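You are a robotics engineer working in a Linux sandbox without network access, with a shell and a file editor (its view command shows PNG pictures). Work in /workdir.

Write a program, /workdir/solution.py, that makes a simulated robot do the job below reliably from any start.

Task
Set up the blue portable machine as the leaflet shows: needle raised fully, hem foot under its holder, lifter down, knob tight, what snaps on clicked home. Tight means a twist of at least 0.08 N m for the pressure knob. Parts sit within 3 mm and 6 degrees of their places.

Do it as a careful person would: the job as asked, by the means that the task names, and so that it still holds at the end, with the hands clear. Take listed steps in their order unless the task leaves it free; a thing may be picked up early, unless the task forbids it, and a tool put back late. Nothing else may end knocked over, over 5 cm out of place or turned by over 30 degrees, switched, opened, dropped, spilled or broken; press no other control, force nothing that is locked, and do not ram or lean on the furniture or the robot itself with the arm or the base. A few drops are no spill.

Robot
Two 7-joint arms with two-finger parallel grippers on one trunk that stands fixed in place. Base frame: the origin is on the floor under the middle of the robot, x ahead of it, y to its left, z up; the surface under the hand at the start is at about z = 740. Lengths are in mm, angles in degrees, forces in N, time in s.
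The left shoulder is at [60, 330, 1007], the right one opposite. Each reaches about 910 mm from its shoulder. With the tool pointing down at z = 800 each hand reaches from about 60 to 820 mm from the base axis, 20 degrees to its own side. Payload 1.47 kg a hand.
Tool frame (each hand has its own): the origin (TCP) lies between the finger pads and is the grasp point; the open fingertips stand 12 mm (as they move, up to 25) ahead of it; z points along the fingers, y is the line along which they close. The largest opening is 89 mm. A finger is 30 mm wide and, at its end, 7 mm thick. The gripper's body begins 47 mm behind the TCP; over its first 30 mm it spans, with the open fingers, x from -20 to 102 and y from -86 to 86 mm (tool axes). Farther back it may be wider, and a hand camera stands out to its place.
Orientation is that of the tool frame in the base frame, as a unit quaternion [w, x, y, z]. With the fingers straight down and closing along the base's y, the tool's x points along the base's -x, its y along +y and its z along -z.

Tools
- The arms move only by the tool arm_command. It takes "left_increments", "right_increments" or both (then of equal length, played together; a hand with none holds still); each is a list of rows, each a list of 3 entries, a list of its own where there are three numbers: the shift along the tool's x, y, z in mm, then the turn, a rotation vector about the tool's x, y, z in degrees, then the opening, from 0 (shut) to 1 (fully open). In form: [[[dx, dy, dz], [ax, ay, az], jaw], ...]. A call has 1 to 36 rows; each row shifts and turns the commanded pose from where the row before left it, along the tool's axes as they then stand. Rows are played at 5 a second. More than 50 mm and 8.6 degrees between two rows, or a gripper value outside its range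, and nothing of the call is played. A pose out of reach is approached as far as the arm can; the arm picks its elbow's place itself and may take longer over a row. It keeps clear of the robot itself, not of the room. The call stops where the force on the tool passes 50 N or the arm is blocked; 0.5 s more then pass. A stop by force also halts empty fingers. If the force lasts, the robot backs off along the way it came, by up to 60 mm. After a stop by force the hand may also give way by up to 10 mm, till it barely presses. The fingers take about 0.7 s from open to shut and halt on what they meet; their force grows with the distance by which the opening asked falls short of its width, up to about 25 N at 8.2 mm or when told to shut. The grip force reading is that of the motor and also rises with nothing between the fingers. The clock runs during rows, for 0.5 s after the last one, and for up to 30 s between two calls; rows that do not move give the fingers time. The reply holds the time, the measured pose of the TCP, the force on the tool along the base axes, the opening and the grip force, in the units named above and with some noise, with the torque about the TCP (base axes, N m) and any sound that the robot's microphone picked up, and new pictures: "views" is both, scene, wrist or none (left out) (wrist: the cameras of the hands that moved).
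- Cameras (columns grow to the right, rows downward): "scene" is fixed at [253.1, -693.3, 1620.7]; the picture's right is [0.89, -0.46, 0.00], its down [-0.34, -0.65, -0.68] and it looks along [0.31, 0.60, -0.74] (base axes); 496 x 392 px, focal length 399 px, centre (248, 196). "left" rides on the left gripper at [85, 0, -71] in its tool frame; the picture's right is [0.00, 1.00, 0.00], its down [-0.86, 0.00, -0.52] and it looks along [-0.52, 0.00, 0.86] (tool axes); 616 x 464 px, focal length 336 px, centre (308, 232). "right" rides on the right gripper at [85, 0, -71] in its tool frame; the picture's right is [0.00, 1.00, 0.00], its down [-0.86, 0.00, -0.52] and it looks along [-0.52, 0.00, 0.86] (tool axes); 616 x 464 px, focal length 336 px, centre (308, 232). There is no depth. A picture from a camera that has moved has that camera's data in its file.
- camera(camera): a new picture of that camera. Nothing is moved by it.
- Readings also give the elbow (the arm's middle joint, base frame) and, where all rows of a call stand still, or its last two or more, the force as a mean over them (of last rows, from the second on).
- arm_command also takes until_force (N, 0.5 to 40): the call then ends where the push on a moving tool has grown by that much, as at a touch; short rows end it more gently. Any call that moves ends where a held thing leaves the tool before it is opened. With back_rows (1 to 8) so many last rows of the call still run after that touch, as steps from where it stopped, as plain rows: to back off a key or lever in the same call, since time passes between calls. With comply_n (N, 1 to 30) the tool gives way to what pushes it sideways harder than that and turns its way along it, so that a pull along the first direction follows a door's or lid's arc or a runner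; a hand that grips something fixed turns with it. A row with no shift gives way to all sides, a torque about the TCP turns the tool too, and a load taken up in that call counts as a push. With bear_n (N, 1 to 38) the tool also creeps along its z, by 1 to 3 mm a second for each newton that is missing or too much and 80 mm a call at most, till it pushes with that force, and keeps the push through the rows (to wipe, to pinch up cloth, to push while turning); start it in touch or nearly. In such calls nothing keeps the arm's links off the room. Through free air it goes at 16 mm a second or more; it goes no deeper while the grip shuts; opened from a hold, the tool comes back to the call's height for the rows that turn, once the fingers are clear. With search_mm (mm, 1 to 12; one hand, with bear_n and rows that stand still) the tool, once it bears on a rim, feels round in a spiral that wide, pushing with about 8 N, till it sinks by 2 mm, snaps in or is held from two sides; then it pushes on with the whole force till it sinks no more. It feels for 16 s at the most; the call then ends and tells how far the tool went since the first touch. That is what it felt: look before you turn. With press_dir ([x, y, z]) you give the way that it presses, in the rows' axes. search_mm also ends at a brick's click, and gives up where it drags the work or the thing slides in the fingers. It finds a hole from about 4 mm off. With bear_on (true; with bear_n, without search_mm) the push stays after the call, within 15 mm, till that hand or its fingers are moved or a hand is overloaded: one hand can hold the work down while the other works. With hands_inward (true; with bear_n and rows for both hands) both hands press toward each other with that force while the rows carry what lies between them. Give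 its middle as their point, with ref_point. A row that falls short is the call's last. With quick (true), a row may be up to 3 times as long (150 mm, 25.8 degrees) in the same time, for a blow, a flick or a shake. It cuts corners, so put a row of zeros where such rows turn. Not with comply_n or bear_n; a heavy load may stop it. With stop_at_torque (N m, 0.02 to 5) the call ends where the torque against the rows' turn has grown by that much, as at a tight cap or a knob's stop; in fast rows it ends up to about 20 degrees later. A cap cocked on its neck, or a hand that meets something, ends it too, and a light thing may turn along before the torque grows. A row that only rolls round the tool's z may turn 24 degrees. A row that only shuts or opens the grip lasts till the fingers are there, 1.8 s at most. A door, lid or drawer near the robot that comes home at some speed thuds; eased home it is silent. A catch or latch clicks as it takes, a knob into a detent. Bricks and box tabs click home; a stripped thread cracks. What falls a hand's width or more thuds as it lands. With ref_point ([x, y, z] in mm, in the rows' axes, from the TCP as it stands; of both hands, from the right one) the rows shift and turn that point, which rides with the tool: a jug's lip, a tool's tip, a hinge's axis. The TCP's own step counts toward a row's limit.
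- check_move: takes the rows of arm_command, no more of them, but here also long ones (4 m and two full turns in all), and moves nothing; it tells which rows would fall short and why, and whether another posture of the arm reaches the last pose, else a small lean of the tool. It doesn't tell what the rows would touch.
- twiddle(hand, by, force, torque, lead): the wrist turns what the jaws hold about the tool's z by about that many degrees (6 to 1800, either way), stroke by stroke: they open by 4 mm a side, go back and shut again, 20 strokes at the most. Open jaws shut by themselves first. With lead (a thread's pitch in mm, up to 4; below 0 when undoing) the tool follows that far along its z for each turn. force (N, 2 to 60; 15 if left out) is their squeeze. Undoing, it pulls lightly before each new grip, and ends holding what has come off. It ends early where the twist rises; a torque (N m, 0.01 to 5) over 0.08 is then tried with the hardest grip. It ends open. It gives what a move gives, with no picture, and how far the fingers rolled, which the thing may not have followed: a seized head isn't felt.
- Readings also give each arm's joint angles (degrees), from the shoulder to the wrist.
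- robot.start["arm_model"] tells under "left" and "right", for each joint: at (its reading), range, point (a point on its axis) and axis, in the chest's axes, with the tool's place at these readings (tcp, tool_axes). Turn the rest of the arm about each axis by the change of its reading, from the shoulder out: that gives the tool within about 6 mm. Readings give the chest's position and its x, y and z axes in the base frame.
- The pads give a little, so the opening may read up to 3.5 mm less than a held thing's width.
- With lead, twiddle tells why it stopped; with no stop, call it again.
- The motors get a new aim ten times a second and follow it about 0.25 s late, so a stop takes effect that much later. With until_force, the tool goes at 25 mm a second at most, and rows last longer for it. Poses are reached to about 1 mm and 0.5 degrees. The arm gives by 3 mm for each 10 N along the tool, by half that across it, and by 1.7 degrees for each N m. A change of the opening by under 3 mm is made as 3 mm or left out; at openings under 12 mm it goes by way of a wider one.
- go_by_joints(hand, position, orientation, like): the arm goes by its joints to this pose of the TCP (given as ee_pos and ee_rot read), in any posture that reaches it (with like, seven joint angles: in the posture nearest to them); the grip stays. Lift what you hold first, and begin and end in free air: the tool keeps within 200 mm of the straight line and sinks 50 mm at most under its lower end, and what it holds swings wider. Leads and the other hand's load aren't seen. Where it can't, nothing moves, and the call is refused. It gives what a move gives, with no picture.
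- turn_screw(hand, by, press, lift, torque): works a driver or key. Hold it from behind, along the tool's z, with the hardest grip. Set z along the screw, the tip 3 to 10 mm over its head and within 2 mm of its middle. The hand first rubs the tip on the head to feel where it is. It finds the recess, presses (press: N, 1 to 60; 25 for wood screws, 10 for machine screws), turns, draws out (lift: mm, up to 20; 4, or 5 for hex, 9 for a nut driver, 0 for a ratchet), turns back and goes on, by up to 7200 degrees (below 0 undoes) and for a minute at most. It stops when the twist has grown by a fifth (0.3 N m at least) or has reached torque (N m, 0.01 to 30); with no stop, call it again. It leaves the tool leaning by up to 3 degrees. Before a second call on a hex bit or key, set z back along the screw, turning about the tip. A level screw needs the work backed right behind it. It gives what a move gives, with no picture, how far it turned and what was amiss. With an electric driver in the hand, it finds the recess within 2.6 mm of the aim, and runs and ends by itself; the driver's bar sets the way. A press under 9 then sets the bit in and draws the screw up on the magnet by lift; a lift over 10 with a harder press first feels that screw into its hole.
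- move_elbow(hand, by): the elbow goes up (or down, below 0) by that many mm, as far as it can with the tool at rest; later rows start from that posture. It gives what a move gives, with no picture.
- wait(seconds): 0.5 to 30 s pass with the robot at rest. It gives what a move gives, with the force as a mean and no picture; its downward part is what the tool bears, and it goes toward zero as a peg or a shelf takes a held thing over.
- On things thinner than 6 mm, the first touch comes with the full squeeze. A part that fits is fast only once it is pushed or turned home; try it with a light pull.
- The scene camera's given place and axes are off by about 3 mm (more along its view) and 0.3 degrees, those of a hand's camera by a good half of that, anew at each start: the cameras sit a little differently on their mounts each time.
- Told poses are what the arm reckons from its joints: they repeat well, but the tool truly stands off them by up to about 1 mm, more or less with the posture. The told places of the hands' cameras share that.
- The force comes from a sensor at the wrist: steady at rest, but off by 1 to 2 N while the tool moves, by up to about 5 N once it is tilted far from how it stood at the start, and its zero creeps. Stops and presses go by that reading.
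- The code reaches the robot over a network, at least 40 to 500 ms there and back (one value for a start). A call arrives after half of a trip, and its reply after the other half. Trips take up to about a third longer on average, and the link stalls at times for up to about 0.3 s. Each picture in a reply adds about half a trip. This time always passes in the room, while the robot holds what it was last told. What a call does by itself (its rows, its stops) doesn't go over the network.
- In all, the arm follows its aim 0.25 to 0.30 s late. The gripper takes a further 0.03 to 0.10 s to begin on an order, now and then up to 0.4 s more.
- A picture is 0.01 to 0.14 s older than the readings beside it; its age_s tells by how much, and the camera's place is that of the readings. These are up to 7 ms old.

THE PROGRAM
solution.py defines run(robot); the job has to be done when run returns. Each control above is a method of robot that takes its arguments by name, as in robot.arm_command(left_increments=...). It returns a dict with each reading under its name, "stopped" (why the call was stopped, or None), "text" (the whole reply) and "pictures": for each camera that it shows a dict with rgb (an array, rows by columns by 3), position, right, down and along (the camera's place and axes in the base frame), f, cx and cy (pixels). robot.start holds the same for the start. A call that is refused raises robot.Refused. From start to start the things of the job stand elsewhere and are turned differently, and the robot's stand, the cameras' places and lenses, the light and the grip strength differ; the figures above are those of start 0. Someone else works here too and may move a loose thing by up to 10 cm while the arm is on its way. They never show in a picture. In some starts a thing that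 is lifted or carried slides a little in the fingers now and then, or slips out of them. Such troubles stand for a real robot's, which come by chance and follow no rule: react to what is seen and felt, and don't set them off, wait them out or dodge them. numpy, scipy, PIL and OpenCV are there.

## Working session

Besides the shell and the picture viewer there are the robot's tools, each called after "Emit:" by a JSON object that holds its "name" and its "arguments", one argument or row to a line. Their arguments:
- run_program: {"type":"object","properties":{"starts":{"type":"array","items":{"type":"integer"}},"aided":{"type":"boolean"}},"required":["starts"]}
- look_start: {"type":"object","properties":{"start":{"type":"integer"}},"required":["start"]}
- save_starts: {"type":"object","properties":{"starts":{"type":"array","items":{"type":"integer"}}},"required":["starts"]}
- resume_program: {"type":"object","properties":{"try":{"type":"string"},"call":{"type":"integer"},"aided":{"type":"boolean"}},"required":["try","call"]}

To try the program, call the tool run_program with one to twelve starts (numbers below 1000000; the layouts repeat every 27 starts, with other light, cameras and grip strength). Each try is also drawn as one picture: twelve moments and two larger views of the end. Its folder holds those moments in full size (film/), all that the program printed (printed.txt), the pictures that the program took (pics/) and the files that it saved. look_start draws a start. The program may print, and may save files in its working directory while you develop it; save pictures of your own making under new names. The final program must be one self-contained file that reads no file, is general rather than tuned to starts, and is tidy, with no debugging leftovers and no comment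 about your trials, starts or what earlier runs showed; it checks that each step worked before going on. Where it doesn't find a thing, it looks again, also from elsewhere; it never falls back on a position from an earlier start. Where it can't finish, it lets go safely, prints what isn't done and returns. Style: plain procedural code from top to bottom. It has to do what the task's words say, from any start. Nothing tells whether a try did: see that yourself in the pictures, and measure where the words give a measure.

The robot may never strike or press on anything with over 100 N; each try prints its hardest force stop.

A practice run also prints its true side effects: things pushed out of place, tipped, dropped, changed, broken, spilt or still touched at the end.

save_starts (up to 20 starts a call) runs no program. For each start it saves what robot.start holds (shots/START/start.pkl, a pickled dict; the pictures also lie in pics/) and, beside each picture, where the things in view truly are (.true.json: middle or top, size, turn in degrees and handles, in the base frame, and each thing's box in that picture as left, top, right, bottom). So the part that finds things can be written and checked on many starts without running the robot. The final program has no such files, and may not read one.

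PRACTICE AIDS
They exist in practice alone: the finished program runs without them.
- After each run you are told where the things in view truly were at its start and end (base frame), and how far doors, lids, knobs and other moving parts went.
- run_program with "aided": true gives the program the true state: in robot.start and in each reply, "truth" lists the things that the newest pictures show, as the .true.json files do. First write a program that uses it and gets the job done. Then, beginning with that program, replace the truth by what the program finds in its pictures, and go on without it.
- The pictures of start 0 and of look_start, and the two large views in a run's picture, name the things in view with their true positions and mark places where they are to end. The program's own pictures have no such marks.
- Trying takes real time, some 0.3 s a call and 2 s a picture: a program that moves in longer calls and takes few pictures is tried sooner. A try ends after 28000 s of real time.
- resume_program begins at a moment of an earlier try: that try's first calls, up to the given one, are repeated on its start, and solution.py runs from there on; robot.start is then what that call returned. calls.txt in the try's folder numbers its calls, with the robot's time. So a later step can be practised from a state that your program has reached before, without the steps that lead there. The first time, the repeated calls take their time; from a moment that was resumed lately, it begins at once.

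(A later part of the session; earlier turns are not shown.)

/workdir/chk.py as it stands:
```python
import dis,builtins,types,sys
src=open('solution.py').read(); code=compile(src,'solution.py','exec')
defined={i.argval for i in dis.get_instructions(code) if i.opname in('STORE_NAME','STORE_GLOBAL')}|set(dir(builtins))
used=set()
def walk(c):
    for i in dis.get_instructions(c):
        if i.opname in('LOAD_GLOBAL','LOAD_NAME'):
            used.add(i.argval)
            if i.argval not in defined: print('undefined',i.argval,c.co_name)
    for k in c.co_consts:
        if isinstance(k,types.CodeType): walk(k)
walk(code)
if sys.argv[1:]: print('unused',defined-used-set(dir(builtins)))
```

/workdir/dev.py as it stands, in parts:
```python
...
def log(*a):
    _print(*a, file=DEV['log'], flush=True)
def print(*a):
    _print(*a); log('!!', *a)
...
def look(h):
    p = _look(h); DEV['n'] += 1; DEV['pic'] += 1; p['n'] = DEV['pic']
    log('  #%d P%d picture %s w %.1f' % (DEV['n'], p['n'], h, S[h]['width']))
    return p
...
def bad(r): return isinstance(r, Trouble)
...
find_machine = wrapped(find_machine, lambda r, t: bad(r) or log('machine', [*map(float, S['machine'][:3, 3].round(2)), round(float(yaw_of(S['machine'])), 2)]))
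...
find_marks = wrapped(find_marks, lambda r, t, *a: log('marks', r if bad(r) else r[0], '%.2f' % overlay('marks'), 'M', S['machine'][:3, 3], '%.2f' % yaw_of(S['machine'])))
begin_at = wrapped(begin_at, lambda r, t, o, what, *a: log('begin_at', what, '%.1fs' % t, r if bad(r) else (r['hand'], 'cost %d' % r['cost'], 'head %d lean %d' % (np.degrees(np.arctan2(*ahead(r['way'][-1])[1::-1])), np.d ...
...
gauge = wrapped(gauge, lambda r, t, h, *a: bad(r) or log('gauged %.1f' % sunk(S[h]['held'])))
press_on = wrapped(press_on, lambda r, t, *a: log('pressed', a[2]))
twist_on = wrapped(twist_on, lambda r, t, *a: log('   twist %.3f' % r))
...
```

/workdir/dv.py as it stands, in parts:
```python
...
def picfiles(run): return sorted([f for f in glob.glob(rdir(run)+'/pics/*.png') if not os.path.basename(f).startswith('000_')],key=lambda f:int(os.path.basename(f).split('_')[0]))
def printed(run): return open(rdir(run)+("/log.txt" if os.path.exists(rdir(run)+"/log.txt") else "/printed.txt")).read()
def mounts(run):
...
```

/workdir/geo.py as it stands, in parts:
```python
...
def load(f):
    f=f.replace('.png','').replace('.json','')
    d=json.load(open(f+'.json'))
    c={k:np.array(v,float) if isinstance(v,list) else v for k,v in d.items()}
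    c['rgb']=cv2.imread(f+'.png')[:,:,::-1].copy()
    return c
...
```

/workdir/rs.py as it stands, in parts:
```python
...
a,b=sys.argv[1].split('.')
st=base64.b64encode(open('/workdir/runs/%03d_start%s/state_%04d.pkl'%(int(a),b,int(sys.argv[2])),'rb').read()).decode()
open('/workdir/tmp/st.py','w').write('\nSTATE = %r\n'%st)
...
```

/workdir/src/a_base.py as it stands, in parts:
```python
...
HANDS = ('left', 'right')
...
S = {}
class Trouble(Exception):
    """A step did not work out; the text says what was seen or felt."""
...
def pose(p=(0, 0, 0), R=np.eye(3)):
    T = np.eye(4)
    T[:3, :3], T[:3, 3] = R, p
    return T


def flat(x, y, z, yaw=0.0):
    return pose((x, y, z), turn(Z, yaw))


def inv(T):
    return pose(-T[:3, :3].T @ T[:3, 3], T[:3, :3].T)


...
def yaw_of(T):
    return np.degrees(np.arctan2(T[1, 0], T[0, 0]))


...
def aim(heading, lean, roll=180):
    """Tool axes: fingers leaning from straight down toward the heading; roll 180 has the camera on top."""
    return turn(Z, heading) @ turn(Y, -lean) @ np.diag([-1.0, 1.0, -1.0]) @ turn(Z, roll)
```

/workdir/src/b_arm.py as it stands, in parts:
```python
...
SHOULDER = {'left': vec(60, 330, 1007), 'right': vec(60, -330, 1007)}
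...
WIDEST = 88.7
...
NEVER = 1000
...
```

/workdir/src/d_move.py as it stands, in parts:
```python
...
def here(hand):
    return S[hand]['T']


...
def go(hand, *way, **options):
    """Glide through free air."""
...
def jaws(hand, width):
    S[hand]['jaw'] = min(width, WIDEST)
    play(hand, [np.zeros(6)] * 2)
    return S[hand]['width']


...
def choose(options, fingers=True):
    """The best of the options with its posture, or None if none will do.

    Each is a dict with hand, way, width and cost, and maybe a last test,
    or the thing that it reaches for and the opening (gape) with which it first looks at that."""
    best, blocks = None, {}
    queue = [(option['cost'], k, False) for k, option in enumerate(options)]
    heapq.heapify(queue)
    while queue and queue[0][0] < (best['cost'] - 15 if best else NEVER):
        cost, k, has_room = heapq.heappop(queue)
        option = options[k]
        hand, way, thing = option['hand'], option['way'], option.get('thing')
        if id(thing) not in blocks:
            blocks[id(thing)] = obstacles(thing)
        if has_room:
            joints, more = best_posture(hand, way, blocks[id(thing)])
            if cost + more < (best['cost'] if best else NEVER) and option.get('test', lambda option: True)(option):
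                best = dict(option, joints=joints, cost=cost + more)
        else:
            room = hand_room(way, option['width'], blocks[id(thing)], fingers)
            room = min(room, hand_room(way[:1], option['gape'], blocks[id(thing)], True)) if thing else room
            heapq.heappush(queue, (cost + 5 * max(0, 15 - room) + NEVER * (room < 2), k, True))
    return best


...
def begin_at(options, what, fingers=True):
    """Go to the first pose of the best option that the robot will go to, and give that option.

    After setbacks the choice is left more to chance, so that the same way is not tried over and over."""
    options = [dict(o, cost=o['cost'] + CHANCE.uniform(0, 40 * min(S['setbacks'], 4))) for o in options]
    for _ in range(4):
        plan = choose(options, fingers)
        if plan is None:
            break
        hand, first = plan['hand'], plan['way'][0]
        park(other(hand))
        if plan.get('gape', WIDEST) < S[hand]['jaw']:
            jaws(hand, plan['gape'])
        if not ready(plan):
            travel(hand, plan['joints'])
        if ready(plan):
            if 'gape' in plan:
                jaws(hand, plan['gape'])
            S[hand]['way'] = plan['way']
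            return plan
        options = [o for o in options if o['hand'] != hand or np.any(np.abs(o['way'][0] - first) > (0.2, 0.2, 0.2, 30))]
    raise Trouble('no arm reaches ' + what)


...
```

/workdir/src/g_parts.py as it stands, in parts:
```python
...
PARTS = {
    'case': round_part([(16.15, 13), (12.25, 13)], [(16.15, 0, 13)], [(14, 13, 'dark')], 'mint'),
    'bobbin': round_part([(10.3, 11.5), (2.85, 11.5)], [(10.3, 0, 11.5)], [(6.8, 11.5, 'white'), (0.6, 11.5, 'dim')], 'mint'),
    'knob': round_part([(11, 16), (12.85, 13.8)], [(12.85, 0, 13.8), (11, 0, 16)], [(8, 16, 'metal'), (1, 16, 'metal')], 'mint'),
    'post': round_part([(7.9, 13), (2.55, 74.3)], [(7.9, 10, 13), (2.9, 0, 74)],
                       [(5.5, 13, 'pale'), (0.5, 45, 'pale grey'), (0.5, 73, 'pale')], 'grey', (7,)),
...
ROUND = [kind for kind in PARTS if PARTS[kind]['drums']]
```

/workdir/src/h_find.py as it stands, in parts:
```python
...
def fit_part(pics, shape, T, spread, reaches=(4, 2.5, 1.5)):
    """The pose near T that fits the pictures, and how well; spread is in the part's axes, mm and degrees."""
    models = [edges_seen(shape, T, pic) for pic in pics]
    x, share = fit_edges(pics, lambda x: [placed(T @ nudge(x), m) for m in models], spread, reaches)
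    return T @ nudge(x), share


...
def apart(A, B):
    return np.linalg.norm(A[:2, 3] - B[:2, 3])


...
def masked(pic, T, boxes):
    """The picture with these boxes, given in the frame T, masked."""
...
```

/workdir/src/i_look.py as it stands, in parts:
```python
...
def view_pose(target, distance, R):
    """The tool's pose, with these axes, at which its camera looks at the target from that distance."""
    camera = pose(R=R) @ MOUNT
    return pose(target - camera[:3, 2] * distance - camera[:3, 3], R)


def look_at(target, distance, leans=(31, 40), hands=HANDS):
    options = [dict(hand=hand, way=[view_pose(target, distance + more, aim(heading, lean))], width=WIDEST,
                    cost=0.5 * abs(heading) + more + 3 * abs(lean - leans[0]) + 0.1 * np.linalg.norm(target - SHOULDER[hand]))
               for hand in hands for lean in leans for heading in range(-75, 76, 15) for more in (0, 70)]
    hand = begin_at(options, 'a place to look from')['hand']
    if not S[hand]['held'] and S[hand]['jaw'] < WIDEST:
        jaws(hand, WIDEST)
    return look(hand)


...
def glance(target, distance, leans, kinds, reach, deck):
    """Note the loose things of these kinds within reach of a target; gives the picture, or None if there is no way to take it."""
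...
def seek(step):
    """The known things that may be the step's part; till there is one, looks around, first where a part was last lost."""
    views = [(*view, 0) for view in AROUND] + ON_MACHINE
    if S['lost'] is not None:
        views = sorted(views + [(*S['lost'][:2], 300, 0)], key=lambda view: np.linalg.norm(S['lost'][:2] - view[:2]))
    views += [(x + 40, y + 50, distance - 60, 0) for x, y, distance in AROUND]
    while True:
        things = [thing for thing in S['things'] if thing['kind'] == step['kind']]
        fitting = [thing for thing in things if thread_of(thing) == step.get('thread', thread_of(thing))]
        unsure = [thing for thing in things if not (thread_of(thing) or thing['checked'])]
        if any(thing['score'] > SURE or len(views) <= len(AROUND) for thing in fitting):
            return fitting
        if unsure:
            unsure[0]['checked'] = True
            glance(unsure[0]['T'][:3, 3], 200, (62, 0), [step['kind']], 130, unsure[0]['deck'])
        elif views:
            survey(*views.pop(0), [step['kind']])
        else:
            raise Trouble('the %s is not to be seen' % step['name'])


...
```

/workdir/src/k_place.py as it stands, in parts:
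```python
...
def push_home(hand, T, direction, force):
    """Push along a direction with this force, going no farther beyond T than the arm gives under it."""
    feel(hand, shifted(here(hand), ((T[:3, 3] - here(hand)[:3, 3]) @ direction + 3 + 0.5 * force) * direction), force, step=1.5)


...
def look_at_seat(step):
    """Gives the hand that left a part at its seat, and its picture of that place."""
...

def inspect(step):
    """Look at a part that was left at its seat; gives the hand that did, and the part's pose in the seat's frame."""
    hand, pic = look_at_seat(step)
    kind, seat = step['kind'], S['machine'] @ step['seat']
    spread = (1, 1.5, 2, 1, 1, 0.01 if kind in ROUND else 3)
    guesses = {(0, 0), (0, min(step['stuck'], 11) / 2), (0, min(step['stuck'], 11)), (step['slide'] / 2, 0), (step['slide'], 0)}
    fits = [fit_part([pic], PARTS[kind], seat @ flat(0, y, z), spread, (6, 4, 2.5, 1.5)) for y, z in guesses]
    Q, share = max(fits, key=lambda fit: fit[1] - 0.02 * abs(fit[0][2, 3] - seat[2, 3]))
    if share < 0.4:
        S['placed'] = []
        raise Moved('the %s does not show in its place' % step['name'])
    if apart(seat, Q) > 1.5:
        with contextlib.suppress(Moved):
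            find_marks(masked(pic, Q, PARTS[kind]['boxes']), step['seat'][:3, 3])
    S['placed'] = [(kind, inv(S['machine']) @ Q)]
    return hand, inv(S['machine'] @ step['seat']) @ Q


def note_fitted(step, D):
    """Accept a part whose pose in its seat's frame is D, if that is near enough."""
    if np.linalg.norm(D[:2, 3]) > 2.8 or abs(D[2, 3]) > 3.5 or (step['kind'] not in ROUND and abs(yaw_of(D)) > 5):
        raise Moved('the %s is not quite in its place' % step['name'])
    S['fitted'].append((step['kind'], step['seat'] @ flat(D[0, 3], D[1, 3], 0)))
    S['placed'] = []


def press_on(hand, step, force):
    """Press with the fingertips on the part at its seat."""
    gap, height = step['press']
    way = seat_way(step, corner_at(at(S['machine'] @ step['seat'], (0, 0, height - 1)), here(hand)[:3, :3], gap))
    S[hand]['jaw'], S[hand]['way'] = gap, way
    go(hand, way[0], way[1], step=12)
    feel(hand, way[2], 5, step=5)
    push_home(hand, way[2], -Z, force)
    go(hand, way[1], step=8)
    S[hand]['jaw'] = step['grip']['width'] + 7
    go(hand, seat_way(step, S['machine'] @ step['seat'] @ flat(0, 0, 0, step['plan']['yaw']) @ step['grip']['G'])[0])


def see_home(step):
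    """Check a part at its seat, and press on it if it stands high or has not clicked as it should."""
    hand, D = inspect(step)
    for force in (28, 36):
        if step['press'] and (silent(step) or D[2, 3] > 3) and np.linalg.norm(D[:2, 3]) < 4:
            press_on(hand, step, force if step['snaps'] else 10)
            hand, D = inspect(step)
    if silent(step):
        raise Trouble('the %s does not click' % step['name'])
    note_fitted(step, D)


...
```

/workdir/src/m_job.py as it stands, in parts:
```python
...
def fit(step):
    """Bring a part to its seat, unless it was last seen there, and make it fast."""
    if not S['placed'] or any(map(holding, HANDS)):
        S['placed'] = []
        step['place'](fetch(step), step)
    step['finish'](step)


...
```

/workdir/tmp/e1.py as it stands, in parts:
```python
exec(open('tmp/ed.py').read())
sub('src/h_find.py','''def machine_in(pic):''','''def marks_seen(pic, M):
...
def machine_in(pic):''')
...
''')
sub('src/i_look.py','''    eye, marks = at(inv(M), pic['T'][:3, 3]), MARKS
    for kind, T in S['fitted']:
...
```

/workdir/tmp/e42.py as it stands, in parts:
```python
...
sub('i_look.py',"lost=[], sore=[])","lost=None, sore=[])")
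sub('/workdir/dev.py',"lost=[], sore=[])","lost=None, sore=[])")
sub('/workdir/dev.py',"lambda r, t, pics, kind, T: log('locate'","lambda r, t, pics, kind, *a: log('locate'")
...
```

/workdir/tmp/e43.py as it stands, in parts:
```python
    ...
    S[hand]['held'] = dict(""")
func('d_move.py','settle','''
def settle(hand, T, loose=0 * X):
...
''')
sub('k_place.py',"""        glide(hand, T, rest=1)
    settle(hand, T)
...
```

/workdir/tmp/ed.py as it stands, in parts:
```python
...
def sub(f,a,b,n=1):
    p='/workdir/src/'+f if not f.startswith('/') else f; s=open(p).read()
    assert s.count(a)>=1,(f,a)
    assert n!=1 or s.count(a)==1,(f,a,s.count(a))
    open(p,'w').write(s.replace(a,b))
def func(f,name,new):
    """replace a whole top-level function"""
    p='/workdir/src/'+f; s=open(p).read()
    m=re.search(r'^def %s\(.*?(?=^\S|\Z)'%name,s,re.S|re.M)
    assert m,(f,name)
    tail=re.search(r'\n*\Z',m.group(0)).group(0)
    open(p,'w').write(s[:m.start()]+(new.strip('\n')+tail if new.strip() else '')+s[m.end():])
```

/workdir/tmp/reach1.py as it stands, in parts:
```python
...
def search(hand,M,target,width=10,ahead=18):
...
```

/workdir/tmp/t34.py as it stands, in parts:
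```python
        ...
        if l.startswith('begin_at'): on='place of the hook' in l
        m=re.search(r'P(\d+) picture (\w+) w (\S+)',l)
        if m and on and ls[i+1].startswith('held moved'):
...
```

```bash
cd /workdir && sed -i "s#'src/#'#g" tmp/e1.py && python3 tmp/e1.py && cat > tmp/e2.py <<'E'
exec(open('tmp/ed.py').read())
func('i_look.py','look_at','''
def look_at(target, distance, leans=(31, 40), hands=HANDS):
    options = [dict(hand=hand, way=[view_pose(target, distance + more, aim(heading, lean))], width=S[hand]['width'], margin=12,
                    cost=0.5 * abs(heading) + more + 3 * abs(lean - leans[0]) + 0.1 * np.linalg.norm(target - SHOULDER[hand]),
                    **({} if S[hand]['held'] else dict(gape=WIDEST)))
               for hand in hands for lean in leans for heading in range(-75, 76, 15) for more in (0, 70)]
    return look(begin_at(options, 'a place to look from')['hand'])
''')
sub('d_move.py','''    Each is a dict with hand, way, width and cost, and maybe a last test,
    or the thing that it reaches for and the opening (gape) with which it first looks at that."""''',
'''    Each is a dict with hand, way, width and cost, and maybe a last test, the room (margin) that the hand needs,
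    the thing that it reaches for, and the opening (gape) with which it looks from the first pose."""''')
sub('d_move.py','''True)) if thing else room
            heapq.heappush(queue, (cost + 5 * max(0, 15 - room) + NEVER * (room < 2), k, True))''',
'''True)) if 'gape' in option else room
            heapq.heappush(queue, (cost + 5 * max(0, 15 - room) + NEVER * (room < option.get('margin', 2)), k, True))''')
sub('d_move.py','''            if 'gape' in plan:
                jaws(hand, plan['gape'])''','''            if plan.get('gape', 0) > S[hand]['jaw']:
                jaws(hand, plan['gape'])''')
sub('i_look.py','''            glance(unsure[0]['T'][:3, 3], 200, (62, 0), [step['kind']], 130, unsure[0]['deck'])''',
'''            glance(unsure[0]['T'][:3, 3], 200, (62, 0) if 'thread' in step else (31, 48), [step['kind']], 130, unsure[0]['deck'])''')
func('k_place.py','inspect','''
def inspect(step):
    """Look at a part that was left at its seat; gives the hand that did, and the part's pose in the seat's frame."""
    kind, high = step['kind'], min(step['stuck'], 11)
    spread = (1, 1.5, 2, 1, 1, 0.01 if kind in ROUND else 3)
    guesses = {(0, 0), (0, high / 2), (0, high), (step['slide'] / 2, 0), (step['slide'], 0)}
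    for last_look in (False, True):
        hand, pic = look_at_seat(step)
        seat = S['machine'] @ step['seat']
        fits = [fit_part([pic], PARTS[kind], seat @ flat(0, y, z), spread, (6, 4, 2.5, 1.5)) for y, z in guesses]
        Q, share = max(fits, key=lambda fit: fit[1] - 0.02 * abs(fit[0][2, 3] - seat[2, 3]))
        if share > 0.4:
            break
        if last_look:
            S['placed'] = []
            raise Trouble('the %s does not show in its place' % step['name'])
        find_machine()
    if apart(seat, Q) > 1.5:
        with contextlib.suppress(Moved):
            find_marks(masked(pic, Q, PARTS[kind]['boxes']), step['seat'][:3, 3])
    S['placed'] = [(kind, inv(S['machine']) @ Q)]
    return hand, inv(S['machine'] @ step['seat']) @ Q
''')
sub('k_place.py','''or abs(D[2, 3]) > 3.5 or''','''or not -3 < D[2, 3] < 4.2 or''')
sub('k_place.py','''    """Press with the fingertips on the part at its seat."""''','''    """Press with the fingertips on the part at its seat; gives how high over its seat they found it."""''')
sub('k_place.py','''    push_home(hand, way[2], -Z, force)
    go(hand, way[1], step=8)''','''    push_home(hand, way[2], -Z, force)
    high = here(hand)[2, 3] - way[2][2, 3] - 1
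    go(hand, way[1], step=8)''')
sub('k_place.py','''@ step['grip']['G'])[0])


def see_home''','''@ step['grip']['G'])[0])
    return high


def see_home''')
sub('k_place.py','''press on it if it stands high or has''','''press on it if it seems to stand high or has''')
sub('k_place.py','''            press_on(hand, step, force if step['snaps'] else 10)
            hand, D = inspect(step)''','''            high = press_on(hand, step, force if step['snaps'] else 10)
            hand, D = inspect(step)
            D[2, 3] = min(D[2, 3], high)''')
sub('/workdir/dev.py',"log('pressed', a[2])","log('pressed', a[2], r if bad(r) else '%.1f' % r)")
E
python3 tmp/e2.py && python3 build.py dev.py && python3 chk.py && sed -n 1,60p dv.py && cat > tmp/t30.py <<'E'
from dv import *
import re,pickle
for d in sorted(glob.glob('runs/0[3-9][0-9]_*')):
    if not os.path.exists(d+'/log.txt'): continue
    r='%d.%s'%(int(d[5:8]),d.split('start')[1])
    L=open(d+'/log.txt').read().split('\n'); st=None; M=None
    for i,l in enumerate(L):
        m=re.match(r'===== .* call (\d+)',l)
        if m: st=d+'/state_%04d.pkl'%int(m.group(1))
        if l.startswith('marks'): M=l[l.find(' M '):]
        if l.startswith('machine') and st:
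            k=int(re.search(r'P(\d+) pic',L[i-1]).group(1))
            s=pickle.load(open(st,'rb')); p=pic(r,k); S['fitted']=s['fitted']
            _,Q=machine_in(p)
            print(r,k,len(s['fitted']),l,'->',None if Q is None else (Q[:2,3].round(1),round(yaw_of(Q),2)),M)
E
python3 - <<'E'
import sys; sys.path.insert(0,'/workdir')
exec(open('/workdir/tmp/t30.py').read())
E
```

```text
"""offline helpers"""
import json,glob,pickle,os,sys
import numpy as np,cv2
from geo import tile
def source(names=None):
    fs=sorted(glob.glob('/workdir/src/[a-y]_*.py'))
    return ''.join(open(f).read() for f in fs)
exec(compile(source(),'src','exec'))
def raw(f):
    f=f.replace('.png','').replace('.json','')
    d=json.load(open(f+'.json'));d['rgb']=cv2.imread(f+'.png')[:,:,::-1].copy();return d
def rawn(run,n,h='*'):
    return raw(glob.glob(f'/workdir/runs/{run:03d}_*/pics/{n:03d}_{h}.png')[0])
def simple(d,x=np.zeros(6)):
    u,s,vt=np.linalg.svd(np.array([d['right'],d['down'],d['along']]).T)
    return dict(rgb=d['rgb'],T=pose(d['position'],u@vt)@nudge(x),f=d['f'],centre=vec(d['cx']-.5,d['cy']-.5),soft=cv2.GaussianBlur(d['rgb'].astype(np.float32),(0,0),0.7),hidden=np.zeros(d['rgb'].shape[:2],np.uint8))
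def show(pic,models=(),ctr=None,r=50,s=6,gain=1.2,text=None):
    if isinstance(models,np.ndarray): models=[models]
    uvs=[project(pic,m[...,:3].reshape(-1,3)) for m in models]
    if r is None:
        o=np.zeros(2);size=(int(616*s),int(464*s))
    else:
        if ctr is None: ctr=(uvs[0].max(0)+uvs[0].min(0))/2
        o=np.round(ctr)-r;size=(int(2*r*s),int(2*r*s))
    im=cv2.warpAffine(pic['rgb'][:,:,::-1],np.array([[s,0,-o[0]*s],[0,s,-o[1]*s]],float),size,flags=cv2.INTER_CUBIC)
    im=np.clip(255*(im/255.*gain)**0.8,0,255).astype(np.uint8)
    for uv,col in zip(uvs,[(0,255,0),(255,0,255),(0,255,255),(255,255,0),(0,0,255)]*9):
        for p in np.clip((uv-o)*s,-9999,9999): cv2.circle(im,(int(round(p[0]*8)),int(round(p[1]*8))),8,col,-1,cv2.LINE_AA,3)
    if text: cv2.putText(im,str(text),(3,14),0,0.5,(0,255,255),1)
    return im
np.set_printoptions(precision=2,suppress=True,linewidth=160)
def rdir(run):
    if isinstance(run,str) and '.' in run: a,b=run.split('.'); return '/workdir/runs/%03d_start%d'%(int(a),int(b))
    return glob.glob('/workdir/runs/%03d_*'%int(run))[0]
def picfiles(run): return sorted([f for f in glob.glob(rdir(run)+'/pics/*.png') if not os.path.basename(f).startswith('000_')],key=lambda f:int(os.path.basename(f).split('_')[0]))
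def printed(run): return open(rdir(run)+("/log.txt" if os.path.exists(rdir(run)+"/log.txt") else "/printed.txt")).read()
def mounts(run):
    import re
    return {h:np.array(eval(v)) for h,v in re.findall(r'mount (\w+) (\[.*\])',printed(run))}
def pic(run,k):
    """k-th picture of a run, developed as the program would"""
    import re
    f=picfiles(run)[k];h='left' if 'left' in os.path.basename(f) else 'right'
    w=[float(v) for v in re.findall(r'picture \w+ w (\S+)',printed(run))]
    p=develop(raw(f),mounts(run).get(h,np.zeros(6)),cast(run,h),w[k] if k<len(w) else 88.7);p['hand']=h;p['width']=w[k] if k<len(w) else 88.7
    return p

def truthof(run,k=None):
    """all things seen (latest) up to picture k"""
    T={}
    for f in sorted(glob.glob(rdir(run)+'/truth_*.json'),key=lambda f:int(f.split('_')[-1][:-5])):
        for t in json.load(open(f)):
            if not any(np.allclose(t['centre'],u['centre'],atol=2) for u in T.get(t['name'],[])): T.setdefault(t['name'],[]).append(t)
    return T
def machine_truth(run):
    import re
    return flat(*eval(re.search(r'machine (\[.*\])',printed(run)).group(1)))

import functools
@functools.lru_cache(None)
32.1 89 14 machine [591.9, 83.23, 740.0, -0.07] -> (array([591.9,  82.6]), np.float64(-0.01))  M [592.3  86.8 740.4] 0.09
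32.1 94 14 machine [591.78, 83.2, 740.0, -0.04] -> (array([591.8,  82.3]), np.float64(0.02))  M [592.3  86.8 740.4] 0.09
32.1 96 14 machine [593.23, 87.2, 740.0, -0.02] -> (array([592.9,  85.7]), np.float64(0.11))  M [592.3  86.8 740.4] 0.09
32.1 107 14 machine [593.27, 86.04, 740.0, 0.03] -> (array([593. ,  85.5]), np.float64(0.12))  M [592.3  86.8 740.4] 0.09
32.9 43 6 machine [642.39, 135.32, 740.0, 0.13] -> (array([642.4, 135.2]), np.float64(0.17))  M [642.1 135.7 740. ] 0.17
32.9 46 6 machine [642.25, 135.38, 740.0, 0.17] -> (array([642.3, 135.3]), np.float64(0.22))  M [642.5 135.5 740. ] 0.19
33.17 92 14 machine [642.84, 80.75, 740.0, -0.0] -> (array([642.9,  86.8]), np.float64(-0.03))  M [643.1  87.2 740.5] -0.08
33.17 95 14 machine [642.15, 81.06, 740.0, -0.15] -> (array([642.1,  86.6]), np.float64(-0.13))  M [643.1  87.2 740.5] -0.08
33.3 21 2 machine [639.81, 135.54, 740.0, 0.82] -> (array([639.8, 135.5]), np.float64(0.82))  M [642.3 134.2 740.5] 0.03
39.18 26 1 machine [643.01, -14.64, 740.0, 0.0] -> (array([643. , -14.6]), np.float64(0.0))  M [643.4 -15.2 740.3] 0.02
39.18 29 1 machine [644.67, -13.71, 740.0, -0.19] -> (array([644.7, -13.7]), np.float64(-0.19))  M [643.7 -14.7 740.4] -0.21
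40.18 25 1 machine [642.96, -14.48, 740.0, -0.04] -> (array([643. , -14.5]), np.float64(-0.04))  M [643.2 -14.7 740.3] -0.19
41.18 26 1 machine [642.73, -14.62, 740.0, 0.03] -> (array([642.7, -14.6]), np.float64(0.03))  M [643.4 -15.2 740.2] 0.13
43.47 9 0 machine [594.1, 135.44, 740.0, -0.08] -> (array([594.1, 135.4]), np.float64(-0.08)) None
45.101 88 13 machine [593.59, 137.56, 740.0, -0.0] -> (array([593.3, 135.3]), np.float64(0.17))  M [594.2 136.2 740.3] -0.17
45.45 83 12 machine [642.32, -5.2, 740.0, -0.19] -> (array([642.2, -13.8]), np.float64(-0.14))  M [642.2 -15.  740.8] 0.48
45.45 86 12 machine [643.99, -8.8, 740.0, -0.07] -> (array([644. , -14.7]), np.float64(-0.09))  M [642.2 -15.  740.8] 0.48
```

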